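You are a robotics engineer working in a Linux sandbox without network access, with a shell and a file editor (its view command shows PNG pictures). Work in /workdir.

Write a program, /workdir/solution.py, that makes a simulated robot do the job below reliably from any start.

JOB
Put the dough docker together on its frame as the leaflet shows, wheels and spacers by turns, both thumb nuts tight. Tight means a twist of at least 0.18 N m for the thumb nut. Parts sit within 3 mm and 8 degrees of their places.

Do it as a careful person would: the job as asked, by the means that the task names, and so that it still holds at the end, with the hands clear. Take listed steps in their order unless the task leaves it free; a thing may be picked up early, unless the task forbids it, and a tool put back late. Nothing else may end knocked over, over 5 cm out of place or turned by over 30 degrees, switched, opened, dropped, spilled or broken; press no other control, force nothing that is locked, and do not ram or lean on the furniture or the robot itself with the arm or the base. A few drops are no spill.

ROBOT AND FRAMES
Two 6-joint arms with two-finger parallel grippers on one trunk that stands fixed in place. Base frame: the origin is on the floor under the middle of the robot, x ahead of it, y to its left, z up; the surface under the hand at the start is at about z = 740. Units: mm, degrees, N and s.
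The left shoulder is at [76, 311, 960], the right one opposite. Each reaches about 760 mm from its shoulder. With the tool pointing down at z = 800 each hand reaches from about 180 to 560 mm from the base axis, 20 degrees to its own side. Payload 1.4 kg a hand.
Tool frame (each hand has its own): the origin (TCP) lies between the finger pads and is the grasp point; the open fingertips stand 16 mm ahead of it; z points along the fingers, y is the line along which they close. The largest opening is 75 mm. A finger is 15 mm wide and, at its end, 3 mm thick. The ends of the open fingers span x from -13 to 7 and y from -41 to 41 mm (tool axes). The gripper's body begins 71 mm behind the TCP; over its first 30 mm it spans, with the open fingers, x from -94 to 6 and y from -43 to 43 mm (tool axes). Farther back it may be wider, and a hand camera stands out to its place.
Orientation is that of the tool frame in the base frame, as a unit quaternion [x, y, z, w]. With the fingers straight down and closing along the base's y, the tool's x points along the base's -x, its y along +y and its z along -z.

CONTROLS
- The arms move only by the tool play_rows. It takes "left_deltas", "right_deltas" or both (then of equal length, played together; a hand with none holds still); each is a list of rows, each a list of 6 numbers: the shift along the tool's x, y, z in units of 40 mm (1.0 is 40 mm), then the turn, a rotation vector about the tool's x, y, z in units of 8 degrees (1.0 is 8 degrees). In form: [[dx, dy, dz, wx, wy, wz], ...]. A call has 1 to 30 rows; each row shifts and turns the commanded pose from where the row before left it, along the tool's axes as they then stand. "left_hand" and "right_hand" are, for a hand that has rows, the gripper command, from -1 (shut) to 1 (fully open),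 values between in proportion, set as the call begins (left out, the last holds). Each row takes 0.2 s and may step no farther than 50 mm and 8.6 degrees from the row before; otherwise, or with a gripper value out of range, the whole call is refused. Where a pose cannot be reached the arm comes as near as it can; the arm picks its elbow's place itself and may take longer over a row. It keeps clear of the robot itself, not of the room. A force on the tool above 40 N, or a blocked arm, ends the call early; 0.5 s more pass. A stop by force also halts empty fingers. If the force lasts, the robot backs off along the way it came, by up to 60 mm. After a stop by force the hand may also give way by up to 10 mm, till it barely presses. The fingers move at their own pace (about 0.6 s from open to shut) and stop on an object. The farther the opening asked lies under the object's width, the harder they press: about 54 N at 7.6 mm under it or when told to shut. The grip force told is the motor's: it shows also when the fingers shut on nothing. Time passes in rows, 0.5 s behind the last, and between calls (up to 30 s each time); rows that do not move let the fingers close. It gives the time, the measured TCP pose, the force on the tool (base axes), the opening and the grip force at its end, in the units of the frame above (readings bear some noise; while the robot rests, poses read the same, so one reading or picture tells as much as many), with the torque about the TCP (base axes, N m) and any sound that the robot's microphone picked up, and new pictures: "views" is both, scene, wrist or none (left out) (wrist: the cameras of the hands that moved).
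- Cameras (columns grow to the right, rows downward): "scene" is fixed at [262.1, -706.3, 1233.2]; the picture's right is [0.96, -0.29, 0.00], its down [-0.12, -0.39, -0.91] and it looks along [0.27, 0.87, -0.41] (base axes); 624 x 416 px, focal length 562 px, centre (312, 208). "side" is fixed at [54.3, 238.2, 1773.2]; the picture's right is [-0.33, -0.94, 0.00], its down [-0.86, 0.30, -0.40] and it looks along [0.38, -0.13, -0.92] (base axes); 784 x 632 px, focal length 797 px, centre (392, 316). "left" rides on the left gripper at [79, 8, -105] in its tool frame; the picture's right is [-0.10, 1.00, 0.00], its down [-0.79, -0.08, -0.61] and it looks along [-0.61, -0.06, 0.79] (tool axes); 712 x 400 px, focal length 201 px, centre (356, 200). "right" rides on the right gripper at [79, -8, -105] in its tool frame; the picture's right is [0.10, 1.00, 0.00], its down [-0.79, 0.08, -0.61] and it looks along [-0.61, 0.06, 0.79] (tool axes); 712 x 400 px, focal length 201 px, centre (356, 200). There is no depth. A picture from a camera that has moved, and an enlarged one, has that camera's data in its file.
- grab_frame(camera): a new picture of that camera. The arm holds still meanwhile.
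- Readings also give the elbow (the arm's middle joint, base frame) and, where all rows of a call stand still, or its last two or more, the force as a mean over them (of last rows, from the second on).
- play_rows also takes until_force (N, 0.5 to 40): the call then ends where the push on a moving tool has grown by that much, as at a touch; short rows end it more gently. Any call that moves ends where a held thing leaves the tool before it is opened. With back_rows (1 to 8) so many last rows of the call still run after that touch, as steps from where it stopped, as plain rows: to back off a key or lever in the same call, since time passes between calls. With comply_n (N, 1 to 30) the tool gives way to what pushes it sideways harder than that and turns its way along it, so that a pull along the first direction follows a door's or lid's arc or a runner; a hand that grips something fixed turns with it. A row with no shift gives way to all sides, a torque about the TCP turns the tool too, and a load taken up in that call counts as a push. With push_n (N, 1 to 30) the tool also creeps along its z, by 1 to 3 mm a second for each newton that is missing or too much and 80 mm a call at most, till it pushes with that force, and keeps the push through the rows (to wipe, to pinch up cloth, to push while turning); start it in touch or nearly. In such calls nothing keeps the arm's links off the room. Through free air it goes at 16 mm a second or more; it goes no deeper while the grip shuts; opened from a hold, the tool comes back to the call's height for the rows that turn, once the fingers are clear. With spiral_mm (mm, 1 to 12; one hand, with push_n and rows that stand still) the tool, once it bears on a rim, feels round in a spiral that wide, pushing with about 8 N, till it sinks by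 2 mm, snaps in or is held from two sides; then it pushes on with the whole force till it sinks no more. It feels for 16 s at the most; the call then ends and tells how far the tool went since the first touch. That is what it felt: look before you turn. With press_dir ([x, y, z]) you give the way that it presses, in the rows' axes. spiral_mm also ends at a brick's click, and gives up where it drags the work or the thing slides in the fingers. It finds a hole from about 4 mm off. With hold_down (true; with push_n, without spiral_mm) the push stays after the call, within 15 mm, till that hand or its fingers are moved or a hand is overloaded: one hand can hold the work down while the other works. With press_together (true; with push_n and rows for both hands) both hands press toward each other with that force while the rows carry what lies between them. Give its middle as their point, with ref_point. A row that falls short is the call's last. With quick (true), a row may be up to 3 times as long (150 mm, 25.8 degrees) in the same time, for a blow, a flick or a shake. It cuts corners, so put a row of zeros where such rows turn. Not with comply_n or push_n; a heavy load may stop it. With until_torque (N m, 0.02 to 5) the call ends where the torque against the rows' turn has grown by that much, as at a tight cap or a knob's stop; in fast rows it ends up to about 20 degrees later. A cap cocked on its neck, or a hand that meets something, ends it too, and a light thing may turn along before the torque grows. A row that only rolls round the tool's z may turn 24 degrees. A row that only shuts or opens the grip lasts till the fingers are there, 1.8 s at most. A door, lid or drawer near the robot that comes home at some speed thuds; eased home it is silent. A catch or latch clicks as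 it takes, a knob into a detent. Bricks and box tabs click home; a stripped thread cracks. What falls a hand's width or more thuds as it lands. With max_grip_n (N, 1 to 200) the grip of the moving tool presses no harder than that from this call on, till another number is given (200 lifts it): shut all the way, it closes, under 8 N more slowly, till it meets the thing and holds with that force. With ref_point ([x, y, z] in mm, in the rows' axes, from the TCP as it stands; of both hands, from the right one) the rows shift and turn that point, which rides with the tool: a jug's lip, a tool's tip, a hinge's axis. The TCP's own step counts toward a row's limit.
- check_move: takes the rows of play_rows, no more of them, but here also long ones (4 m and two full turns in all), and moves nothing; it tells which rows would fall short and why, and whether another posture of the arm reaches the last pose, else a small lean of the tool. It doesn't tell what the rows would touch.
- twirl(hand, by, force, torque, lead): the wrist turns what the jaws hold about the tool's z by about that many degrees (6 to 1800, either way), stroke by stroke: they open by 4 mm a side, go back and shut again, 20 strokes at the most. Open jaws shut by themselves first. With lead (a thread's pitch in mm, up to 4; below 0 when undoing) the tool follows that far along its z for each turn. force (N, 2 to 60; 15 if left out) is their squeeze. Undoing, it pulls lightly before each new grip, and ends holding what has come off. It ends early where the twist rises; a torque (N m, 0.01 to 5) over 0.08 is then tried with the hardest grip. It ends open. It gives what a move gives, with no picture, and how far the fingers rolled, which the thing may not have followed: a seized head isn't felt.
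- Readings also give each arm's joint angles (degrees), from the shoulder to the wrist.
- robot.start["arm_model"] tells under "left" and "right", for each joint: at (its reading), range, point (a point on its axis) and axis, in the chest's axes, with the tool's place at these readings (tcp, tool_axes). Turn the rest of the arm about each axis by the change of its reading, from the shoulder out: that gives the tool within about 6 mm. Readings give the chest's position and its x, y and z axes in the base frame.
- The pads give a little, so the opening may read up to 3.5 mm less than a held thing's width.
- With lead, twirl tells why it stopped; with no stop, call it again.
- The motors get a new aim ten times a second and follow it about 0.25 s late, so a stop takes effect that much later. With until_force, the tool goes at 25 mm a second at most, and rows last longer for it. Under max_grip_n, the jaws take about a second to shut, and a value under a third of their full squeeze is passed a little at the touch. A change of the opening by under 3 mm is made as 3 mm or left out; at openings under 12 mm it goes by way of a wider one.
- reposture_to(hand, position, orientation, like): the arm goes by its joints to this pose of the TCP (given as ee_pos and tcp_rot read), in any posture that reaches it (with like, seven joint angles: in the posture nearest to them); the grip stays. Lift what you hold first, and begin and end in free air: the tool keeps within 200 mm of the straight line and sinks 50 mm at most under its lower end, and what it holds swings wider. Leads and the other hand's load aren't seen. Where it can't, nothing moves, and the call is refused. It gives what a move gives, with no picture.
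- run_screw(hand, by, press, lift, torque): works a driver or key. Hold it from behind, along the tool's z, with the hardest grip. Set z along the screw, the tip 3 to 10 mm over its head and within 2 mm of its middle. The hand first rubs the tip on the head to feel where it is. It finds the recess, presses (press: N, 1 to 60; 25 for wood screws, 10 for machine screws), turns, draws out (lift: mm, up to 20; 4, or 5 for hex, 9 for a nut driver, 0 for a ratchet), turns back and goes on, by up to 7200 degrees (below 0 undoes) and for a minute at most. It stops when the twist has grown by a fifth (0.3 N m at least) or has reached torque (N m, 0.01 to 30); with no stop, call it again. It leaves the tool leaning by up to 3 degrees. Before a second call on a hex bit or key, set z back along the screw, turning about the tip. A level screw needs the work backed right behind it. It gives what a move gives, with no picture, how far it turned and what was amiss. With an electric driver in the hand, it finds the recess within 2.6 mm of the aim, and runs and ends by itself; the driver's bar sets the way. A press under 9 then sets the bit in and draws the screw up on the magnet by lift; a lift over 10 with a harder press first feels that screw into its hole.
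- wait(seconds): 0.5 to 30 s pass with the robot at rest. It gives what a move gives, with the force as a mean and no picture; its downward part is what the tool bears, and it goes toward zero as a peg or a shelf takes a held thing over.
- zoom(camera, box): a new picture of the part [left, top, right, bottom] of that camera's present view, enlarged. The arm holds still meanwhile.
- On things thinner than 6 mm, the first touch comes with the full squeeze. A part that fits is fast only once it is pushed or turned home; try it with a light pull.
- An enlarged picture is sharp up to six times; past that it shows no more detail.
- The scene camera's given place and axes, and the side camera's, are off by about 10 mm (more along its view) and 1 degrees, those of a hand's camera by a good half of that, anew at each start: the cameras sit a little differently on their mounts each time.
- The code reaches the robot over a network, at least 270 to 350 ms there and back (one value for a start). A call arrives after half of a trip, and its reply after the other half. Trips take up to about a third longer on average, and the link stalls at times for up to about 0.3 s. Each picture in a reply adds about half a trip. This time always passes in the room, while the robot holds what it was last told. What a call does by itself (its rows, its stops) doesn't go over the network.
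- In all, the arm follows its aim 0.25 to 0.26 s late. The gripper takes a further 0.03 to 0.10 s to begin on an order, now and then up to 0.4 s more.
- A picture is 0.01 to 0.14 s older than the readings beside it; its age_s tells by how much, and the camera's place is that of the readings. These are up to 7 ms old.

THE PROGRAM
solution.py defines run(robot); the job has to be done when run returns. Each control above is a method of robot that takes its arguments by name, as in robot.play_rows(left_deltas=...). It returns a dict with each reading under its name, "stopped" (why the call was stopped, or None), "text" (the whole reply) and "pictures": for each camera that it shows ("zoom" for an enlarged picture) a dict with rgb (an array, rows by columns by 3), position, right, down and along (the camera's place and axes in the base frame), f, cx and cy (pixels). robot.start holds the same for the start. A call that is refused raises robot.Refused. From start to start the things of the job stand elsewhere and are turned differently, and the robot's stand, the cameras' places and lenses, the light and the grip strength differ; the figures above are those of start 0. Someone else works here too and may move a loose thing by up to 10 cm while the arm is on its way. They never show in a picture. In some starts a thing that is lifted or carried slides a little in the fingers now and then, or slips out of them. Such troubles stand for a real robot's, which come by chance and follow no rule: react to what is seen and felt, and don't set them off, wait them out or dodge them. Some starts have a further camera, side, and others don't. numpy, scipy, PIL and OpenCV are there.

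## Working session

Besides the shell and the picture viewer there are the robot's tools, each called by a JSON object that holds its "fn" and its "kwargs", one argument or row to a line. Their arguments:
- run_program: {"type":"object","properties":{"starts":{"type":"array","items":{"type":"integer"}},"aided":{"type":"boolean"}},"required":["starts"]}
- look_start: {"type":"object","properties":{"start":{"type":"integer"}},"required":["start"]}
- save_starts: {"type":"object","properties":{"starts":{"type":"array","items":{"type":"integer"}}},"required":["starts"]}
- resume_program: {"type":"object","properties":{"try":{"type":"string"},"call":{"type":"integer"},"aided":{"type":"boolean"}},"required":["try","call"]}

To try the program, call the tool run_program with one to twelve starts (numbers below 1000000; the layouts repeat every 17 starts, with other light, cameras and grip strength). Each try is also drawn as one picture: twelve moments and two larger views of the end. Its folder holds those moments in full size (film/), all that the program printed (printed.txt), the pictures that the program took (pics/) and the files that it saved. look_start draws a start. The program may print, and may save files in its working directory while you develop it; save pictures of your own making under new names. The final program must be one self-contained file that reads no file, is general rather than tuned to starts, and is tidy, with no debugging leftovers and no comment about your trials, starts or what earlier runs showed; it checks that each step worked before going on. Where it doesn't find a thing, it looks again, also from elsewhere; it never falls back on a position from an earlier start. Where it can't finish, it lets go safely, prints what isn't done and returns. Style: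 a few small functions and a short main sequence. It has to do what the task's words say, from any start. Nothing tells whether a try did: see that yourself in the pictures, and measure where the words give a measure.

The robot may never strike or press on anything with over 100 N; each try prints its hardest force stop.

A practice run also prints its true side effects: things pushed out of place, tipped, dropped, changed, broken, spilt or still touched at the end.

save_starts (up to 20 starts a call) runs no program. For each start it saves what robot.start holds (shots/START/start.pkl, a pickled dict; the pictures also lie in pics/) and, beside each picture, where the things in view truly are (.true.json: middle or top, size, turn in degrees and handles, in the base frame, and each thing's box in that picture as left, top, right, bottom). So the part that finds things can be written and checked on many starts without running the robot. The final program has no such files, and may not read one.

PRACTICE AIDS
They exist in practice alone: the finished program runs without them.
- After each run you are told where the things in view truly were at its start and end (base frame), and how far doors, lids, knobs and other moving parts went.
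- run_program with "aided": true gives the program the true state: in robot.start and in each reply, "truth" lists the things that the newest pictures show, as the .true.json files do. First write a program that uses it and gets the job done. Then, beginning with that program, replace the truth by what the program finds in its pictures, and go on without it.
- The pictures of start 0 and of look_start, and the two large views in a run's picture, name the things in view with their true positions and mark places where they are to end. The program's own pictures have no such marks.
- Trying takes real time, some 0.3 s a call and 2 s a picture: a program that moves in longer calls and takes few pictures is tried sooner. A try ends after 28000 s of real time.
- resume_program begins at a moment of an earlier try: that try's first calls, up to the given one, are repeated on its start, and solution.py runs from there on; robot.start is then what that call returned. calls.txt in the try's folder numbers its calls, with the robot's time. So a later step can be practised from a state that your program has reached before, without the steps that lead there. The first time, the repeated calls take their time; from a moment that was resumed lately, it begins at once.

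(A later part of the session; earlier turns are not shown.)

{"fn": "run_program", "kwargs": {
  "starts": [80,81,82,83,84,85,89,91,92,94,96,111]
}}

```text
start 80: the program ran to its end; ended at 1396 s after 824 calls; force stops 0; side effects: none; picture: runs/034_start80/film.png
truly, at the start (base frame, mm): spiked wheel middle [357.0, -35.0, 746.0], turned -158.0 degrees; spacer ring middle [477.0, -96.0, 746.0], turned 41.0 degrees; spiked wheel middle [618.0, -62.0, 746.0], turned 175.0 degrees; spacer ring middle [606.0, 52.0, 746.0], turned 109.0 degrees; spiked wheel middle [401.0, -160.0, 746.0], turned -111.0 degrees; spacer ring middle [444.0, 73.0, 746.0], turned 67.0 degrees; spiked wheel middle [740.0, -158.0, 746.0], turned 101.0 degrees; docker handle middle [350.0, 178.0, 751.0], turned -43.0 degrees; side plate middle [524.0, 363.0, 761.0], turned -99.0 degrees; thumb nut middle [395.0, 343.0, 747.0], turned 18.0 degrees; thumb nut middle [577.0, 217.0, 757.0], turned 150.0 degrees; dough docker frame middle [507.0, 40.0, 810.0], turned -90.0 degrees; mozzarella slice middle [460.0, -298.0, 754.0], turned -30.0 degrees; black olive middle [526.0, -298.0, 757.0], turned 7.0 degrees; mozzarella slice middle [457.0, -362.0, 754.0], turned 30.0 degrees; mushroom cap middle [523.0, -362.0, 756.0], turned 67.0 degrees
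truly, at the end (base frame, mm): spiked wheel middle [508.0, 65.0, 768.0], turned 174.0 degrees; spacer ring middle [508.0, 65.0, 804.0], turned 56.0 degrees; spiked wheel middle [507.0, 65.0, 816.0], turned 154.0 degrees; spacer ring middle [507.0, 65.0, 828.0], turned 135.0 degrees; spiked wheel middle [507.0, 65.0, 792.0], turned -121.0 degrees; spacer ring middle [508.0, 65.0, 780.0], turned 111.0 degrees; spiked wheel middle [507.0, 65.0, 840.0], turned 121.0 degrees; docker handle middle [506.0, -41.0, 804.0], turned -91.0 degrees; side plate middle [507.0, 40.0, 851.0], turned 88.0 degrees; thumb nut middle [508.0, 66.0, 860.0], turned 112.0 degrees; thumb nut middle [506.0, 14.0, 861.0], turned -145.0 degrees; mozzarella slice middle [457.0, -362.0, 754.0], turned 30.0 degrees; mozzarella slice middle [460.0, -298.0, 754.0], turned -30.0 degrees; mushroom cap middle [523.0, -362.0, 756.0], turned 67.0 degrees; black olive middle [526.0, -298.0, 757.0], turned 7.0 degrees; prep board middle [557.0, -330.0, 744.0], turned -90.0 degrees

start 81: the program ran to its end; ended at 1609 s after 1002 calls; force stops 0; side effects: none; picture: runs/034_start81/film.png
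truly, at the start (base frame, mm): spiked wheel middle [402.0, -178.0, 746.0], turned -32.0 degrees; spacer ring middle [523.0, 383.0, 746.0], turned -99.0 degrees; spiked wheel middle [605.0, -85.0, 746.0], turned -175.0 degrees; spacer ring middle [435.0, -28.0, 746.0], turned 176.0 degrees; spiked wheel middle [530.0, -294.0, 746.0], turned 91.0 degrees; spacer ring middle [634.0, 28.0, 746.0], turned -44.0 degrees; spiked wheel middle [568.0, -199.0, 746.0], turned 14.0 degrees; docker handle middle [647.0, 93.0, 755.0], turned 57.0 degrees; side plate middle [479.0, 274.0, 761.0], turned -89.0 degrees; thumb nut middle [413.0, 67.0, 747.0], turned -131.0 degrees; thumb nut middle [535.0, 146.0, 757.0], turned -92.0 degrees; dough docker frame middle [507.0, -60.0, 810.0], turned -90.0 degrees; mozzarella slice middle [460.0, -398.0, 754.0], turned -30.0 degrees; black olive middle [526.0, -398.0, 757.0], turned 7.0 degrees; mozzarella slice middle [457.0, -462.0, 754.0], turned 30.0 degrees; mushroom cap middle [523.0, -462.0, 756.0], turned 67.0 degrees
truly, at the end (base frame, mm): spiked wheel middle [508.0, -35.0, 816.0], turned 11.0 degrees; spacer ring middle [507.0, -35.0, 804.0], turned -179.0 degrees; spiked wheel middle [507.0, -34.0, 840.0], turned 163.0 degrees; spacer ring middle [507.0, -35.0, 780.0], turned 179.0 degrees; spiked wheel middle [508.0, -34.0, 768.0], turned 95.0 degrees; spacer ring middle [507.0, -35.0, 828.0], turned -48.0 degrees; spiked wheel middle [507.0, -34.0, 792.0], turned -7.0 degrees; docker handle middle [506.0, -141.0, 804.0], turned -91.0 degrees; side plate middle [507.0, -59.0, 850.0], turned -92.0 degrees; thumb nut middle [507.0, -86.0, 861.0], turned -73.0 degrees; thumb nut middle [508.0, -34.0, 860.0], turned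 -54.0 degrees; mozzarella slice middle [460.0, -398.0, 754.0], turned -30.0 degrees; mozzarella slice middle [457.0, -462.0, 754.0], turned 30.0 degrees; black olive middle [526.0, -398.0, 757.0], turned 7.0 degrees; mushroom cap middle [523.0, -462.0, 756.0], turned 67.0 degrees; parts board middle [530.0, 225.0, 762.0], turned -89.0 degrees

start 82: the program ran to its end; ended at 1576 s after 936 calls; force stops 0; side effects: none; picture: runs/034_start82/film.png
truly, at the start (base frame, mm): spiked wheel middle [472.0, -191.0, 746.0], turned 58.0 degrees; spacer ring middle [424.0, 12.0, 746.0], turned 45.0 degrees; spiked wheel middle [621.0, -124.0, 746.0], turned 121.0 degrees; spacer ring middle [342.0, 113.0, 746.0], turned -157.0 degrees; spiked wheel middle [418.0, -282.0, 746.0], turned -90.0 degrees; spacer ring middle [593.0, -211.0, 746.0], turned -81.0 degrees; spiked wheel middle [589.0, -289.0, 746.0], turned 159.0 degrees; docker handle middle [447.0, -1.0, 751.0], turned -95.0 degrees; side plate middle [524.0, 290.0, 761.0], turned -93.0 degrees; thumb nut middle [324.0, 274.0, 747.0], turned 120.0 degrees; thumb nut middle [572.0, 253.0, 757.0], turned 55.0 degrees; dough docker frame middle [507.0, -60.0, 810.0], turned -90.0 degrees; mozzarella slice middle [460.0, -398.0, 754.0], turned -30.0 degrees; parts board middle [571.0, 237.0, 762.0], turned -93.0 degrees; black olive middle [526.0, -398.0, 757.0], turned 7.0 degrees; mozzarella slice middle [457.0, -462.0, 754.0], turned 30.0 degrees
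truly, at the end (base frame, mm): spiked wheel middle [508.0, -34.0, 792.0], turned 74.0 degrees; spacer ring middle [507.0, -34.0, 804.0], turned 47.0 degrees; spiked wheel middle [507.0, -34.0, 840.0], turned 124.0 degrees; spacer ring middle [508.0, -34.0, 780.0], turned 152.0 degrees; spiked wheel middle [507.0, -34.0, 816.0], turned -31.0 degrees; spacer ring middle [507.0, -34.0, 828.0], turned -67.0 degrees; spiked wheel middle [508.0, -33.0, 768.0], turned 131.0 degrees; docker handle middle [505.0, -140.0, 804.0], turned -91.0 degrees; side plate middle [507.0, -59.0, 851.0], turned 88.0 degrees; thumb nut middle [508.0, -33.0, 860.0], turned -148.0 degrees; thumb nut middle [506.0, -85.0, 861.0], turned 100.0 degrees; mozzarella slice middle [460.0, -398.0, 754.0], turned -30.0 degrees; mozzarella slice middle [457.0, -462.0, 754.0], turned 30.0 degrees; black olive middle [526.0, -398.0, 757.0], turned 7.0 degrees; mushroom cap middle [523.0, -462.0, 756.0], turned 67.0 degrees; parts board middle [571.0, 237.0, 762.0], turned -93.0 degrees

start 83: the program ran to its end; ended at 1840 s after 1163 calls; force stops 0; side effects: none; picture: runs/034_start83/film.png
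truly, at the start (base frame, mm): spiked wheel middle [450.0, -183.0, 746.0], turned 123.0 degrees; spacer ring middle [636.0, -74.0, 746.0], turned -141.0 degrees; spiked wheel middle [636.0, -181.0, 746.0], turned -110.0 degrees; spacer ring middle [522.0, 72.0, 746.0], turned -177.0 degrees; spiked wheel middle [456.0, -270.0, 746.0], turned 107.0 degrees; spacer ring middle [555.0, -200.0, 746.0], turned -178.0 degrees; spiked wheel middle [580.0, -264.0, 746.0], turned 3.0 degrees; docker handle middle [634.0, -46.0, 760.0], turned -85.0 degrees; side plate middle [364.0, 307.0, 761.0], turned -93.0 degrees; thumb nut middle [441.0, 115.0, 747.0], turned -179.0 degrees; thumb nut middle [389.0, 71.0, 747.0], turned -52.0 degrees; mozzarella slice middle [460.0, -398.0, 754.0], turned -30.0 degrees; parts board middle [411.0, 254.0, 762.0], turned -93.0 degrees; dough docker frame middle [507.0, -60.0, 810.0], turned -90.0 degrees; mozzarella slice middle [457.0, -462.0, 754.0], turned 30.0 degrees; black olive middle [526.0, -398.0, 757.0], turned 7.0 degrees
truly, at the end (base frame, mm): spiked wheel middle [508.0, -34.0, 792.0], turned 137.0 degrees; spacer ring middle [508.0, -34.0, 828.0], turned -144.0 degrees; spiked wheel middle [508.0, -34.0, 840.0], turned -91.0 degrees; spacer ring middle [508.0, -34.0, 804.0], turned 174.0 degrees; spiked wheel middle [508.0, -33.0, 816.0], turned 154.0 degrees; spacer ring middle [508.0, -34.0, 780.0], turned -171.0 degrees; spiked wheel middle [507.0, -34.0, 768.0], turned -10.0 degrees; docker handle middle [505.0, -141.0, 804.0], turned -91.0 degrees; side plate middle [507.0, -59.0, 850.0], turned 88.0 degrees; thumb nut middle [508.0, -34.0, 860.0], turned -162.0 degrees; thumb nut middle [507.0, -86.0, 861.0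], turned 46.0 degrees; parts board middle [411.0, 254.0, 762.0], turned -93.0 degrees; mozzarella slice middle [460.0, -398.0, 754.0], turned -30.0 degrees; mozzarella slice middle [457.0, -462.0, 754.0], turned 30.0 degrees; black olive middle [526.0, -398.0, 757.0], turned 7.0 degrees; mushroom cap middle [523.0, -462.0, 756.0], turned 67.0 degrees

start 84: the program ran to its end; ended at 800 s after 535 calls; force stops 0; side effects: none; picture: runs/034_start84/film.png
truly, at the start (base frame, mm): spiked wheel middle [385.0, -140.0, 746.0], turned 175.0 degrees; spacer ring middle [586.0, -9.0, 746.0], turned -153.0 degrees; spiked wheel middle [624.0, -135.0, 746.0], turned -34.0 degrees; spacer ring middle [590.0, 180.0, 746.0], turned 129.0 degrees; spiked wheel middle [332.0, -243.0, 746.0], turned 19.0 degrees; spacer ring middle [608.0, 328.0, 746.0], turned -133.0 degrees; spiked wheel middle [528.0, -229.0, 746.0], turned 151.0 degrees; docker handle middle [602.0, 27.0, 751.0], turned 95.0 degrees; side plate middle [391.0, 230.0, 761.0], turned -88.0 degrees; thumb nut middle [362.0, -68.0, 747.0], turned -152.0 degrees; thumb nut middle [507.0, 39.0, 749.0], turned -176.0 degrees; dough docker frame middle [507.0, -60.0, 810.0], turned -90.0 degrees; parts board middle [443.0, 181.0, 762.0], turned -88.0 degrees; mozzarella slice middle [460.0, -398.0, 754.0], turned -30.0 degrees; black olive middle [526.0, -398.0, 757.0], turned 7.0 degrees; mozzarella slice middle [457.0, -462.0, 754.0], turned 30.0 degrees
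truly, at the end (base frame, mm): spiked wheel middle [508.0, -34.0, 768.0], turned 172.0 degrees; spacer ring middle [508.0, -34.0, 828.0], turned -127.0 degrees; spiked wheel middle [508.0, -34.0, 840.0], turned -18.0 degrees; spacer ring middle [508.0, -34.0, 780.0], turned 108.0 degrees; spiked wheel middle [508.0, -34.0, 816.0], turned 76.0 degrees; spacer ring middle [508.0, -34.0, 804.0], turned -168.0 degrees; spiked wheel middle [508.0, -34.0, 792.0], turned 156.0 degrees; docker handle middle [507.0, -141.0, 803.0], turned -90.0 degrees; side plate middle [371.0, 225.0, 752.0], turned -177.0 degrees; thumb nut middle [362.0, -68.0, 747.0], turned -152.0 degrees; thumb nut middle [507.0, 39.0, 749.0], turned -176.0 degrees; mozzarella slice middle [460.0, -398.0, 754.0], turned -30.0 degrees; mozzarella slice middle [457.0, -462.0, 754.0], turned 30.0 degrees; parts board middle [443.0, 181.0, 762.0], turned -88.0 degrees; black olive middle [526.0, -398.0, 757.0], turned 7.0 degrees; mushroom cap middle [523.0, -462.0, 756.0], turned 67.0 degrees
Stopped, because no side plate was found where a hand can take it. Not done: side plate, thumb nut, thumb nut

start 85: the program ran to its end; ended at 1490 s after 878 calls; force stops 0; side effects: none; picture: runs/034_start85/film.png
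truly, at the start (base frame, mm): spiked wheel middle [292.0, -45.0, 746.0], turned -132.0 degrees; spacer ring middle [390.0, 78.0, 746.0], turned 87.0 degrees; spiked wheel middle [594.0, -71.0, 746.0], turned 95.0 degrees; spacer ring middle [390.0, 405.0, 746.0], turned -1.0 degrees; spiked wheel middle [419.0, -145.0, 746.0], turned -114.0 degrees; spacer ring middle [580.0, 465.0, 746.0], turned -176.0 degrees; spiked wheel middle [590.0, -178.0, 746.0], turned 177.0 degrees; docker handle middle [624.0, 320.0, 761.0], turned 126.0 degrees; side plate middle [487.0, 370.0, 761.0], turned -90.0 degrees; thumb nut middle [340.0, 148.0, 747.0], turned -34.0 degrees; thumb nut middle [501.0, 156.0, 753.0], turned 176.0 degrees; mozzarella slice middle [460.0, -298.0, 754.0], turned -30.0 degrees; dough docker frame middle [507.0, 40.0, 810.0], turned -90.0 degrees; black olive middle [526.0, -298.0, 757.0], turned 7.0 degrees; mozzarella slice middle [457.0, -362.0, 754.0], turned 30.0 degrees; mushroom cap middle [523.0, -362.0, 756.0], turned 67.0 degrees
truly, at the end (base frame, mm): spiked wheel middle [508.0, 65.0, 768.0], turned -79.0 degrees; spacer ring middle [508.0, 66.0, 804.0], turned 43.0 degrees; spiked wheel middle [508.0, 66.0, 840.0], turned 132.0 degrees; spacer ring middle [508.0, 66.0, 828.0], turned 15.0 degrees; spiked wheel middle [508.0, 66.0, 792.0], turned -119.0 degrees; spacer ring middle [508.0, 66.0, 780.0], turned 139.0 degrees; spiked wheel middle [508.0, 66.0, 816.0], turned -165.0 degrees; docker handle middle [506.0, -41.0, 804.0], turned -91.0 degrees; side plate middle [507.0, 40.0, 851.0], turned 88.0 degrees; thumb nut middle [506.0, 14.0, 861.0], turned 135.0 degrees; thumb nut middle [508.0, 66.0, 860.0], turned 165.0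 degrees; mozzarella slice middle [457.0, -362.0, 754.0], turned 30.0 degrees; mozzarella slice middle [460.0, -298.0, 754.0], turned -30.0 degrees; mushroom cap middle [523.0, -362.0, 756.0], turned 67.0 degrees; black olive middle [526.0, -298.0, 757.0], turned 7.0 degrees; parts board middle [537.0, 320.0, 762.0], turned -90.0 degrees

start 89: the program ran to its end; ended at 1694 s after 1028 calls; force stops 0; side effects: none; picture: runs/034_start89/film.png
truly, at the start (base frame, mm): spiked wheel middle [428.0, -165.0, 746.0], turned -108.0 degrees; spacer ring middle [391.0, -4.0, 746.0], turned 166.0 degrees; spiked wheel middle [684.0, -203.0, 746.0], turned -2.0 degrees; spacer ring middle [477.0, -61.0, 746.0], turned -40.0 degrees; spiked wheel middle [536.0, -289.0, 746.0], turned 178.0 degrees; spacer ring middle [427.0, -53.0, 746.0], turned 103.0 degrees; spiked wheel middle [686.0, -309.0, 746.0], turned 177.0 degrees; docker handle middle [610.0, 356.0, 758.0], turned 26.0 degrees; side plate middle [512.0, 302.0, 761.0], turned -97.0 degrees; thumb nut middle [450.0, 151.0, 753.0], turned 44.0 degrees; thumb nut middle [518.0, 99.0, 747.0], turned -107.0 degrees; dough docker frame middle [557.0, -60.0, 810.0], turned -90.0 degrees; parts board middle [555.0, 246.0, 762.0], turned -97.0 degrees; mozzarella slice middle [510.0, -398.0, 754.0], turned -30.0 degrees
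truly, at the end (base frame, mm): spiked wheel middle [557.0, -33.0, 768.0], turned -105.0 degrees; spacer ring middle [558.0, -33.0, 828.0], turned -168.0 degrees; spiked wheel middle [558.0, -33.0, 840.0], turned 9.0 degrees; spacer ring middle [557.0, -33.0, 804.0], turned -40.0 degrees; spiked wheel middle [558.0, -33.0, 792.0], turned 176.0 degrees; spacer ring middle [558.0, -33.0, 780.0], turned 104.0 degrees; spiked wheel middle [557.0, -33.0, 816.0], turned -173.0 degrees; docker handle middle [556.0, -140.0, 804.0], turned -91.0 degrees; side plate middle [557.0, -59.0, 851.0], turned 88.0 degrees; thumb nut middle [557.0, -33.0, 860.0], turned -131.0 degrees; thumb nut middle [556.0, -85.0, 861.0], turned -63.0 degrees; mozzarella slice middle [510.0, -398.0, 754.0], turned -30.0 degrees; mozzarella slice middle [507.0, -462.0, 754.0], turned 30.0 degrees; parts board middle [555.0, 246.0, 762.0], turned -97.0 degrees; black olive middle [576.0, -398.0, 757.0], turned 7.0 degrees; mushroom cap middle [573.0, -462.0, 756.0], turned 67.0 degrees

start 91: the program ran to its end; ended at 1581 s after 951 calls; force stops 0; side effects: none; picture: runs/034_start91/film.png
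truly, at the start (base frame, mm): spiked wheel middle [404.0, -139.0, 746.0], turned 17.0 degrees; spacer ring middle [569.0, -7.0, 746.0], turned -107.0 degrees; spiked wheel middle [636.0, -130.0, 746.0], turned -119.0 degrees; spacer ring middle [679.0, -55.0, 746.0], turned 174.0 degrees; spiked wheel middle [323.0, -268.0, 746.0], turned -116.0 degrees; spacer ring middle [416.0, -68.0, 746.0], turned -25.0 degrees; spiked wheel middle [522.0, -273.0, 746.0], turned 124.0 degrees; docker handle middle [510.0, 246.0, 761.0], turned 64.0 degrees; side plate middle [464.0, 263.0, 761.0], turned -90.0 degrees; thumb nut middle [432.0, 68.0, 747.0], turned 65.0 degrees; thumb nut middle [492.0, 168.0, 757.0], turned -96.0 degrees; mozzarella slice middle [460.0, -398.0, 754.0], turned -30.0 degrees; dough docker frame middle [507.0, -60.0, 810.0], turned -90.0 degrees; parts board middle [513.0, 213.0, 762.0], turned -90.0 degrees; black olive middle [526.0, -398.0, 757.0], turned 7.0 degrees; mozzarella slice middle [457.0, -462.0, 754.0], turned 30.0 degrees
truly, at the end (base frame, mm): spiked wheel middle [507.0, -33.0, 768.0], turned 29.0 degrees; spacer ring middle [508.0, -34.0, 828.0], turned 146.0 degrees; spiked wheel middle [508.0, -34.0, 840.0], turned -129.0 degrees; spacer ring middle [508.0, -34.0, 804.0], turned 135.0 degrees; spiked wheel middle [508.0, -34.0, 816.0], turned -67.0 degrees; spacer ring middle [508.0, -34.0, 780.0], turned -102.0 degrees; spiked wheel middle [508.0, -34.0, 792.0], turned 143.0 degrees; docker handle middle [506.0, -140.0, 804.0], turned -91.0 degrees; side plate middle [506.0, -59.0, 851.0], turned -91.0 degrees; thumb nut middle [506.0, -86.0, 861.0], turned 151.0 degrees; thumb nut middle [508.0, -34.0, 861.0],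 turned -170.0 degrees; mozzarella slice middle [460.0, -398.0, 754.0], turned -30.0 degrees; mozzarella slice middle [457.0, -462.0, 754.0], turned 30.0 degrees; black olive middle [526.0, -398.0, 757.0], turned 7.0 degrees; parts board middle [513.0, 213.0, 762.0], turned -90.0 degrees; mushroom cap middle [523.0, -462.0, 756.0], turned 67.0 degrees

start 92: the program ran to its end; ended at 1461 s after 871 calls; force stops 0; side effects: none; picture: runs/034_start92/film.png
truly, at the start (base frame, mm): spiked wheel middle [367.0, -127.0, 746.0], turned -43.0 degrees; spacer ring middle [509.0, 102.0, 746.0], turned 147.0 degrees; spiked wheel middle [609.0, -175.0, 746.0], turned 36.0 degrees; spacer ring middle [406.0, 17.0, 746.0], turned 134.0 degrees; spiked wheel middle [349.0, -296.0, 746.0], turned 124.0 degrees; spacer ring middle [354.0, 138.0, 746.0], turned -153.0 degrees; spiked wheel middle [450.0, -247.0, 746.0], turned 158.0 degrees; docker handle middle [570.0, 326.0, 761.0], turned 14.0 degrees; side plate middle [430.0, 325.0, 761.0], turned -90.0 degrees; thumb nut middle [414.0, 66.0, 747.0], turned 50.0 degrees; thumb nut middle [616.0, -62.0, 747.0], turned -125.0 degrees; dough docker frame middle [507.0, -60.0, 810.0], turned -90.0 degrees; mozzarella slice middle [460.0, -398.0, 754.0], turned -30.0 degrees; black olive middle [526.0, -398.0, 757.0], turned 7.0 degrees; mozzarella slice middle [457.0, -462.0, 754.0], turned 30.0 degrees; mushroom cap middle [523.0, -462.0, 756.0], turned 67.0 degrees
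truly, at the end (base frame, mm): spiked wheel middle [508.0, -33.0, 768.0], turned -48.0 degrees; spacer ring middle [508.0, -33.0, 828.0], turned 156.0 degrees; spiked wheel middle [508.0, -33.0, 840.0], turned 57.0 degrees; spacer ring middle [508.0, -34.0, 780.0], turned 64.0 degrees; spiked wheel middle [508.0, -33.0, 816.0], turned -175.0 degrees; spacer ring middle [508.0, -33.0, 804.0], turned 162.0 degrees; spiked wheel middle [508.0, -33.0, 792.0], turned 101.0 degrees; docker handle middle [505.0, -140.0, 804.0], turned -91.0 degrees; side plate middle [507.0, -59.0, 851.0], turned 88.0 degrees; thumb nut middle [506.0, -85.0, 861.0], turned 113.0 degrees; thumb nut middle [508.0, -33.0, 860.0], turned -94.0 degrees; mozzarella slice middle [460.0, -398.0, 754.0], turned -30.0 degrees; mozzarella slice middle [457.0, -462.0, 754.0], turned 30.0 degrees; parts board middle [481.0, 276.0, 762.0], turned -90.0 degrees; black olive middle [526.0, -398.0, 757.0], turned 7.0 degrees; mushroom cap middle [523.0, -462.0, 756.0], turned 67.0 degrees

start 94: the program ran to its end; ended at 1737 s after 973 calls; force stops 0; side effects: none; picture: runs/034_start94/film.png
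truly, at the start (base frame, mm): spiked wheel middle [414.0, -96.0, 746.0], turned 27.0 degrees; spacer ring middle [765.0, 206.0, 746.0], turned -82.0 degrees; spiked wheel middle [536.0, -155.0, 746.0], turned 96.0 degrees; spacer ring middle [685.0, 111.0, 746.0], turned -82.0 degrees; spiked wheel middle [340.0, -190.0, 746.0], turned 133.0 degrees; spacer ring middle [589.0, 441.0, 746.0], turned 177.0 degrees; spiked wheel middle [551.0, -236.0, 746.0], turned -62.0 degrees; docker handle middle [689.0, 10.0, 751.0], turned 92.0 degrees; side plate middle [524.0, 307.0, 761.0], turned -87.0 degrees; thumb nut middle [475.0, 204.0, 753.0], turned -128.0 degrees; thumb nut middle [568.0, 224.0, 757.0], turned -113.0 degrees; dough docker frame middle [557.0, -10.0, 810.0], turned -90.0 degrees; mozzarella slice middle [510.0, -348.0, 754.0], turned -30.0 degrees; parts board middle [577.0, 260.0, 762.0], turned -87.0 degrees; mozzarella slice middle [507.0, -412.0, 754.0], turned 30.0 degrees; black olive middle [576.0, -348.0, 757.0], turned 7.0 degrees
truly, at the end (base frame, mm): spiked wheel middle [558.0, 15.0, 768.0], turned 26.0 degrees; spacer ring middle [557.0, 16.0, 828.0], turned -83.0 degrees; spiked wheel middle [557.0, 16.0, 816.0], turned 116.0 degrees; spacer ring middle [557.0, 16.0, 804.0], turned -100.0 degrees; spiked wheel middle [558.0, 16.0, 792.0], turned 137.0 degrees; spacer ring middle [557.0, 15.0, 780.0], turned 132.0 degrees; spiked wheel middle [558.0, 16.0, 840.0], turned -22.0 degrees; docker handle middle [555.0, -90.0, 804.0], turned -91.0 degrees; side plate middle [557.0, -10.0, 851.0], turned -92.0 degrees; thumb nut middle [558.0, 16.0, 860.0], turned -32.0 degrees; thumb nut middle [556.0, -36.0, 861.0], turned -20.0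 degrees; mozzarella slice middle [510.0, -348.0, 754.0], turned -30.0 degrees; mozzarella slice middle [507.0, -412.0, 754.0], turned 30.0 degrees; black olive middle [576.0, -348.0, 757.0], turned 7.0 degrees; mushroom cap middle [573.0, -412.0, 756.0], turned 67.0 degrees; parts board middle [577.0, 260.0, 762.0], turned -87.0 degrees

start 96: the program ran to its end; ended at 1455 s after 850 calls; force stops 0; side effects: none; picture: runs/034_start96/film.png
truly, at the start (base frame, mm): spiked wheel middle [515.0, -138.0, 746.0], turned -106.0 degrees; spacer ring middle [438.0, -23.0, 746.0], turned -55.0 degrees; spiked wheel middle [629.0, -149.0, 746.0], turned -62.0 degrees; spacer ring middle [462.0, 40.0, 746.0], turned -131.0 degrees; spiked wheel middle [374.0, -254.0, 746.0], turned 86.0 degrees; spacer ring middle [704.0, 179.0, 746.0], turned 107.0 degrees; spiked wheel middle [566.0, -246.0, 746.0], turned 171.0 degrees; docker handle middle [570.0, 364.0, 760.0], turned -100.0 degrees; side plate middle [503.0, 302.0, 761.0], turned -89.0 degrees; thumb nut middle [388.0, -8.0, 747.0], turned -22.0 degrees; thumb nut middle [507.0, 177.0, 757.0], turned 61.0 degrees; dough docker frame middle [557.0, -10.0, 810.0], turned -90.0 degrees; parts board middle [554.0, 253.0, 762.0], turned -89.0 degrees; mozzarella slice middle [510.0, -348.0, 754.0], turned -30.0 degrees; black olive middle [576.0, -348.0, 757.0], turned 7.0 degrees; mozzarella slice middle [507.0, -412.0, 754.0], turned 30.0 degrees
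truly, at the end (base frame, mm): spiked wheel middle [557.0, 15.0, 768.0], turned -105.0 degrees; spacer ring middle [558.0, 15.0, 780.0], turned -69.0 degrees; spiked wheel middle [557.0, 15.0, 816.0], turned -60.0 degrees; spacer ring middle [557.0, 15.0, 804.0], turned -160.0 degrees; spiked wheel middle [557.0, 15.0, 840.0], turned 160.0 degrees; spacer ring middle [557.0, 15.0, 828.0], turned 76.0 degrees; spiked wheel middle [557.0, 15.0, 792.0], turned 173.0 degrees; docker handle middle [556.0, -90.0, 804.0], turned -91.0 degrees; side plate middle [558.0, -9.0, 851.0], turned -91.0 degrees; thumb nut middle [556.0, -36.0, 861.0], turned 107.0 degrees; thumb nut middle [558.0, 16.0, 860.0], turned 88.0 degrees; mozzarella slice middle [510.0, -348.0, 754.0], turned -30.0 degrees; mozzarella slice middle [507.0, -412.0, 754.0], turned 30.0 degrees; parts board middle [554.0, 253.0, 762.0], turned -89.0 degrees; black olive middle [576.0, -348.0, 757.0], turned 7.0 degrees; mushroom cap middle [573.0, -412.0, 756.0], turned 67.0 degrees

start 111: the program ran to its end; ended at 1695 s after 950 calls; force stops 0; side effects: none; picture: runs/034_start111/film.png
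truly, at the start (base frame, mm): spiked wheel middle [414.0, -96.0, 746.0], turned 27.0 degrees; spacer ring middle [765.0, 206.0, 746.0], turned -82.0 degrees; spiked wheel middle [536.0, -155.0, 746.0], turned 96.0 degrees; spacer ring middle [685.0, 110.0, 746.0], turned -82.0 degrees; spiked wheel middle [340.0, -190.0, 746.0], turned 133.0 degrees; spacer ring middle [589.0, 441.0, 746.0], turned 177.0 degrees; spiked wheel middle [551.0, -237.0, 746.0], turned -62.0 degrees; docker handle middle [689.0, 9.0, 751.0], turned 92.0 degrees; side plate middle [524.0, 307.0, 761.0], turned -87.0 degrees; thumb nut middle [475.0, 204.0, 753.0], turned -128.0 degrees; thumb nut middle [568.0, 223.0, 757.0], turned -113.0 degrees; dough docker frame middle [557.0, -10.0, 810.0], turned -90.0 degrees; mozzarella slice middle [510.0, -348.0, 754.0], turned -30.0 degrees
truly, at the end (base frame, mm): spiked wheel middle [558.0, 16.0, 768.0], turned 30.0 degrees; spacer ring middle [558.0, 17.0, 804.0], turned -84.0 degrees; spiked wheel middle [558.0, 16.0, 816.0], turned 115.0 degrees; spacer ring middle [558.0, 16.0, 780.0], turned -101.0 degrees; spiked wheel middle [558.0, 17.0, 792.0], turned 132.0 degrees; spacer ring middle [558.0, 17.0, 828.0], turned 134.0 degrees; spiked wheel middle [558.0, 17.0, 840.0], turned -19.0 degrees; docker handle middle [556.0, -90.0, 804.0], turned -91.0 degrees; side plate middle [557.0, -9.0, 851.0], turned -91.0 degrees; thumb nut middle [557.0, 16.0, 860.0], turned -26.0 degrees; thumb nut middle [556.0, -36.0, 861.0], turned -33.0 degrees; mozzarella slice middle [510.0, -348.0, 754.0], turned -30.0 degrees; mozzarella slice middle [507.0, -412.0, 754.0], turned 30.0 degrees; black olive middle [576.0, -348.0, 757.0], turned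 7.0 degrees; mushroom cap middle [573.0, -412.0, 756.0], turned 67.0 degrees; parts board middle [577.0, 260.0, 762.0], turned -87.0 degrees
```

```bash
cd /workdir; cp solution.py sol_034.py; ls runs/034_start84 runs/034_start84/film; grep -nE "left the tool|stopped" runs/034_start84/calls.txt | head; sed -n 1,5p runs/034_start84/calls.txt | cut -c1-200; wc -l runs/034_start84/calls.txt; awk 'NR>385 && NR<470' runs/034_start84/calls.txt | cut -c1-130
```

```text
runs/034_start84:
calls.txt
film
film.png
pics
printed.txt
solution.py

runs/034_start84/film:
00_0s.png
01_25s.png
02_56s.png
03_80s.png
04_152s.png
05_194s.png
06_258s.png
07_323s.png
08_399s.png
09_495s.png
10_647s.png
11_800s.png
1 3.4 s play_rows
2 5.6 s play_rows
3 8.2 s play_rows
4 8.5 s zoom
5 9.0 s zoom
535 runs/034_start84/calls.txt
386 586.9 s zoom
387 588.5 s play_rows
388 589.7 s play_rows
389 590.0 s zoom
390 591.9 s play_rows
391 594.5 s play_rows
392 595.9 s play_rows
393 596.3 s zoom
394 597.5 s play_rows
395 599.1 s play_rows
396 600.7 s play_rows
397 602.4 s play_rows
398 602.7 s zoom
399 604.2 s play_rows
400 605.4 s play_rows
401 605.7 s zoom
402 606.2 s zoom
403 608.2 s play_rows
404 609.2 s play_rows
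405 610.3 s play_rows
406 612.7 s play_rows
407 614.2 s play_rows
408 614.5 s zoom
409 621.4 s play_rows
410 621.8 s zoom
411 622.2 s zoom
412 622.9 s zoom
413 623.6 s zoom
414 624.9 s play_rows
415 626.3 s play_rows
416 626.6 s zoom
417 627.0 s zoom
418 627.6 s zoom
419 629.1 s play_rows
420 630.5 s play_rows
421 630.8 s zoom
422 631.3 s zoom
423 631.9 s zoom
424 633.4 s play_rows
425 634.8 s play_rows
426 635.1 s zoom
427 635.6 s zoom
428 636.2 s zoom
429 638.3 s play_rows
430 639.7 s play_rows
431 641.1 s play_rows
432 641.4 s zoom
433 641.8 s zoom
434 642.5 s zoom
435 645.4 s play_rows
436 646.8 s play_rows
437 648.4 s play_rows
438 649.9 s play_rows
439 650.2 s zoom
440 650.8 s zoom
441 652.3 s play_rows
442 654.3 s play_rows
443 656.3 s play_rows
444 657.7 s play_rows
445 659.3 s play_rows
446 661.0 s play_rows
447 662.6 s play_rows
448 664.2 s play_rows
449 665.8 s play_rows
450 667.4 s play_rows
451 667.7 s zoom
452 668.2 s zoom
453 668.7 s zoom
454 670.8 s play_rows
455 677.9 s play_rows
456 684.1 s play_rows
457 684.4 s zoom
458 685.0 s zoom
459 686.4 s play_rows
460 687.8 s play_rows
461 688.1 s zoom
462 690.0 s play_rows
463 692.4 s play_rows
464 693.8 s play_rows
465 694.1 s zoom
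466 694.5 s zoom
467 695.0 s zoom
468 697.5 s play_rows
469 699.0 s play_rows
```

```bash
cd /workdir && cmp solution.py sol_034.py && echo same && wc -l solution.py && ls runs/034_start84 && cat runs/034_start84/printed.txt && sed -n 375,470p runs/034_start84/calls.txt | cut -c1-220
```

```text
same
1808 solution.py
calls.txt
film
film.png
pics
printed.txt
solution.py
Stopped, because no side plate was found where a hand can take it. Not done: side plate, thumb nut, thumb nut
375 568.1 s zoom
376 570.2 s play_rows
377 571.6 s play_rows
378 573.1 s play_rows
379 574.5 s play_rows
380 574.8 s zoom
381 575.3 s zoom
382 575.8 s zoom
383 577.6 s play_rows
384 582.4 s play_rows
385 586.6 s play_rows
386 586.9 s zoom
387 588.5 s play_rows
388 589.7 s play_rows
389 590.0 s zoom
390 591.9 s play_rows
391 594.5 s play_rows
392 595.9 s play_rows
393 596.3 s zoom
394 597.5 s play_rows
395 599.1 s play_rows
396 600.7 s play_rows
397 602.4 s play_rows
398 602.7 s zoom
399 604.2 s play_rows
400 605.4 s play_rows
401 605.7 s zoom
402 606.2 s zoom
403 608.2 s play_rows
404 609.2 s play_rows
405 610.3 s play_rows
406 612.7 s play_rows
407 614.2 s play_rows
408 614.5 s zoom
409 621.4 s play_rows
410 621.8 s zoom
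411 622.2 s zoom
412 622.9 s zoom
413 623.6 s zoom
414 624.9 s play_rows
415 626.3 s play_rows
416 626.6 s zoom
417 627.0 s zoom
418 627.6 s zoom
419 629.1 s play_rows
420 630.5 s play_rows
421 630.8 s zoom
422 631.3 s zoom
423 631.9 s zoom
424 633.4 s play_rows
425 634.8 s play_rows
426 635.1 s zoom
427 635.6 s zoom
428 636.2 s zoom
429 638.3 s play_rows
430 639.7 s play_rows
431 641.1 s play_rows
432 641.4 s zoom
433 641.8 s zoom
434 642.5 s zoom
435 645.4 s play_rows
436 646.8 s play_rows
437 648.4 s play_rows
438 649.9 s play_rows
439 650.2 s zoom
440 650.8 s zoom
441 652.3 s play_rows
442 654.3 s play_rows
443 656.3 s play_rows
444 657.7 s play_rows
445 659.3 s play_rows
446 661.0 s play_rows
447 662.6 s play_rows
448 664.2 s play_rows
449 665.8 s play_rows
450 667.4 s play_rows
451 667.7 s zoom
452 668.2 s zoom
453 668.7 s zoom
454 670.8 s play_rows
455 677.9 s play_rows
456 684.1 s play_rows
457 684.4 s zoom
458 685.0 s zoom
459 686.4 s play_rows
460 687.8 s play_rows
461 688.1 s zoom
462 690.0 s play_rows
463 692.4 s play_rows
464 693.8 s play_rows
465 694.1 s zoom
466 694.5 s zoom
467 695.0 s zoom
468 697.5 s play_rows
469 699.0 s play_rows
470 700.7 s play_rows
```

```bash
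cd /workdir && cat src/f_kinds.py && cat src/z_run.py
```

```text
# ---------------------------------------------------------------- the kinds of things

PAD = np.array([-1.5, 0, 7])        # the middle of the fingers' pads, in the tool's axes
TILTS = (-28, -15, 0, 15, 25, 32, 38, 43, 47, 51)
ODD_TILTS = (60, 75, 90, 135, -50, -70, -90, -135)      # for parts that do not lie flat
ALL_ROUND = range(0, 360, 45)


@dataclass(eq=False)
class Kind:
    name: str
    count: int
    outline: object
    colour: tuple               # how much lighter, browner and greener than the table it is
    patch: float                # the radius of a patch of this colour
    solids: list
    guesses: np.ndarray         # ways in which it may be found lying at the origin
    turn: tuple                 # how far it may be turned from these, about its own axes
    spins: np.ndarray = None    # turns about its own axes that leave it the same
    grips: dict = None          # poses of the tool in its own axes, under what it costs extra to use them
    rests: np.ndarray = None    # ways in which it may be set down at the origin
    play: np.ndarray = None     # ways in which it may have turned in its seat
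    width: float = 0            # between the fingers
    mouth: float = 0            # the height of its hole's lower end
    squeeze: float = 25

    def __post_init__(self):
        self.hull = np.vstack([solid.points() for solid in self.solids])
        self.radius, self.opening = norm(self.hull, axis=1).max(), self.width + 9
        if self.grips:
            self.holds = np.vstack(list(self.grips.values()))
            self.fees = np.concatenate([[fee] * len(holds) for fee, holds in self.grips.items()])


@dataclass(eq=False)
class Thing:
    kind: Kind
    pose: np.ndarray
    loose: bool = True
    moved: bool = False

    @property
    def place(self):
        return self.pose[:3, 3]

    @property
    def solids(self):
        return [solid.placed(self.pose) for solid in self.kind.solids]

    @property
    def hull(self):
        return apply(self.pose, self.kind.hull)


def pinches(place, headings, tilts=TILTS):
    """Poses of the tool with a pad on either side of a place, the pads' lowest corners at its height."""
    heading, tilt = (a.ravel() * DEG for a in np.meshgrid(headings, tilts))
    pads = place + np.outer(6.5 * (abs(np.sin(tilt)) + abs(np.cos(tilt))), Z)
    return pointing(pads, heading, tilt) @ pose(p=-PAD)


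def lying(height, yaws=(0,), roll=0):
    """Poses at this height over the origin, rolled about x and then turned about z (degrees)."""
    return pose(rot(np.outer(yaws, DEG * Z)) @ rot(roll * DEG * X), height * Z)


def across_grip(place, rolls, tilts):
    """Pinches of a lying handle's grip in the handle's own axes, rolled about the grip by these angles."""
    return np.vstack([inv(lying(0, roll=90 + roll)) @ pinches(place, (0, 180), tilts) for roll in rolls])


NEST = Kind(
    'frame', 1, nest_outline, (0.2, 0.45, 0), 60, guesses=lying(NEST_HEIGHT, (0, -12, 12)), turn=(0.1, 0.1, 0.2),
    solids=[block(-9.5 * Z, (40, 71, 9.5)), block(-17 * Z, (12, 95, 2)),
            block((0, ROD_Y, 54), (4, 54)), block((0, POST_Y, 54), (4, 4, 54))])
BOARD = Kind(
    'board', 1, board_outline, (0.1, 0.5, 0), 100, guesses=lying(10, (0, -12, 12, -24, 24)), turn=(0.002, 0.002, 0.2),
    solids=[block(-5 * Z, (95, 100, 5)), block((58, -16, 16), (13, 6, 17)), block((55, 70, 9), (4, 4, 9)),
            block((-50, 26, 4), (21, 4, 5)), block((-50, 74, 4), (21, 4, 5))])
LEAFLET = Kind(
    'leaflet', 1, leaflet_outline, (0.5, 0, 0), 100, guesses=lying(0, (0, -6, 6)), turn=(0.003, 0.01, 0.1),
    solids=[block(149 * Z, (1, 210, 148)).placed(LEANING), block((90, 0, 15), (72, 210, 15))])
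WHEEL = Kind(
    'wheel', 4, wheel_outline, (0.65, 0, 0), 20, [Solid((17, 6)), Solid((27.5, 2.5))],
    guesses=lying(6, (0, 12, 24)), turn=(0.05, 0.05, 0.3), spins=spins(10),
    grips={0: pinches(0.5 * Z, (0, -8, 8))},
    rests=lying(6, (0, 18)), play=spins(30)[:3], width=34, mouth=-6)
SPACER = Kind(
    'spacer', 3, spacer_outline, (-0.55, -0.1, 0.45), 10, [Solid((9.5, 6))],
    guesses=np.vstack([lying(6), lying(9.5, range(0, 180, 30), 90)]), turn=(0.08, 0.08, 0.1),
    spins=np.vstack([spins(24), spins(24) @ spins(2, X)[1]]),
    grips={0: pinches(-4.5 * Z, [0], TILTS + ODD_TILTS[:3])},
    rests=np.vstack([lying(6), lying(9.5, ALL_ROUND, 25)]), play=spins(1), width=19, mouth=-6)
NUT = Kind(
    'thumb nut', 2, nut_outline, (-1.1, 0, 0), 14, [Solid((14, 5.5)), block(-7.5 * Z, (8, 2))],
    guesses=np.vstack([lying(9.5, (0, 15, 30)), lying(14, ALL_ROUND, 50), lying(14, ALL_ROUND, 90),
                       lying(5.5, (0, 22), 180)]), turn=(0.2, 0.2, 0.3), spins=spins(8),
    grips={0: np.vstack([pinches(-6.5 * Z, (0, 15, 30)), pinches(-7.5 * Z, (0, 22), ODD_TILTS)])},
    rests=np.vstack([lying(9.5), lying(12, ALL_ROUND[::2], 24), lying(14, ALL_ROUND[::2], 90)]),
    play=spins(24)[:3], width=28, mouth=-9.5)
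PLATE = Kind(
    'side plate', 1, plate_outline, (0.35, 0, 0), 20, [Solid((13, 39, 2.5))],
    guesses=lying(21.5, (0, -15, 15, -30, 30, -50, 50, -70, 70, 90)), turn=(0.03, 0.03, 0.2), spins=spins(2),
    grips={fee: pinches(place, [90], TILTS[3:]) for fee, place in ((0, -7 * Z), (0.7, (0, -11, -6)), (1, -2 * Z))},
    rests=lying(2.5, range(0, 180, 30)), play=spins(120, X)[[0, 1, -1]], width=26, mouth=-2.5, squeeze=40)
FLAT = inv(lying(0, roll=90))       # the table's axes in those of a handle that lies on it
HANDLE = Kind(
    'handle', 1, handle_outline, (-0.55, -0.1, 0.5), 26,
    [Solid((9.1, 9.1, 44.5)), Solid((11.3, 55), pose(rot(90 * DEG * Y), 64 * X))],
    guesses=lying(14, range(0, 360, 20), 90) @ pose(p=-35 * X), turn=(0.1, 0.2, 0.1), spins=spins(2, X),
    grips={0: np.vstack([across_grip((62, 0, -8.5), [0], (0, 8, 16, -8, -16, -28, 25, 33, 40, 47)),
                         across_grip((62, 0, -7.5), (-8, 8), (0, 8, 16, -8, -16)),
                         FLAT @ pinches((0, -27, -7), (-90, 90))]),
           2: FLAT @ pinches((0, -29, -7), (-105, -75, 75, 105), TILTS[5:]),
           3: np.vstack([across_grip((85, 0, -4.5), (-29, 29), (18, 30, -18)),
                         across_grip((98, 0, -4.5), (-27, -23, -14, 14, 23, 27), (-22, 32, 39))])},
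    rests=lying(11.3, range(0, 360, 30), 90) @ pose(p=-45 * X), play=spins(1), width=22.6, mouth=-44.5, squeeze=45)
RACK = pose(p=(-49, 50, 12))        # where the board's two ribs bear the side plate
PARTS = [HANDLE, WHEEL, SPACER, NUT, PLATE]
ROUND = [WHEEL, SPACER, NUT]

# The leaflet's steps: each part and its seat in the nest's axes.
STEPS = [((WHEEL, SPACER)[k % 2], pose(p=(0, ROD_Y, 9 + 12 * k))) for k in range(7)] + [
    (HANDLE, pose(rot(-90 * DEG * Z), (0, POST_Y, 44.5))), (PLATE, pose(p=91 * Z)),
    (NUT, pose(p=(0, POST_Y, 102.5))), (NUT, pose(p=(0, ROD_Y, 102.5)))]


# ---------------------------------------------------------------- the job

def assemble(bench, steps):
    """Works through the steps, taking each off the list once it is done."""
    persist(bench, Bench.survey, [LEAFLET, BOARD] + PARTS)
    CHECKPOINT(bench, 'survey')
    with suppress(Trouble):
        persist(bench, make_room)
    persist(bench, Bench.survey, [HANDLE])
    while steps:
        kind, seat = steps[0]
        thing = persist(bench, put_on, kind, seat)
        if kind is NUT:
            CHECKPOINT(bench, f'latched{len(STEPS) - len(steps)}')
            persist(bench, tighten, thing, seat)
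        CHECKPOINT(bench, f'step{len(STEPS) - len(steps)}')
        del steps[0]


def run(robot):
    robot = Spy(robot)
    arms, steps = [Arm(robot, side) for side in ('left', 'right')], list(STEPS)
    try:
        for arm in arms:
            park(arm)
        assemble(Bench(arms, calibrate(arms, find_nest(arms))), steps)
    except (Trouble, robot.Refused) as trouble:
        print(f'Stopped, because {trouble}. Not done:', ', '.join(kind.name for kind, _ in steps))
    for arm in arms:
        with suppress(Trouble, robot.Refused):
            park(arm)
    DBG('END', robot.t, time.process_time())
```

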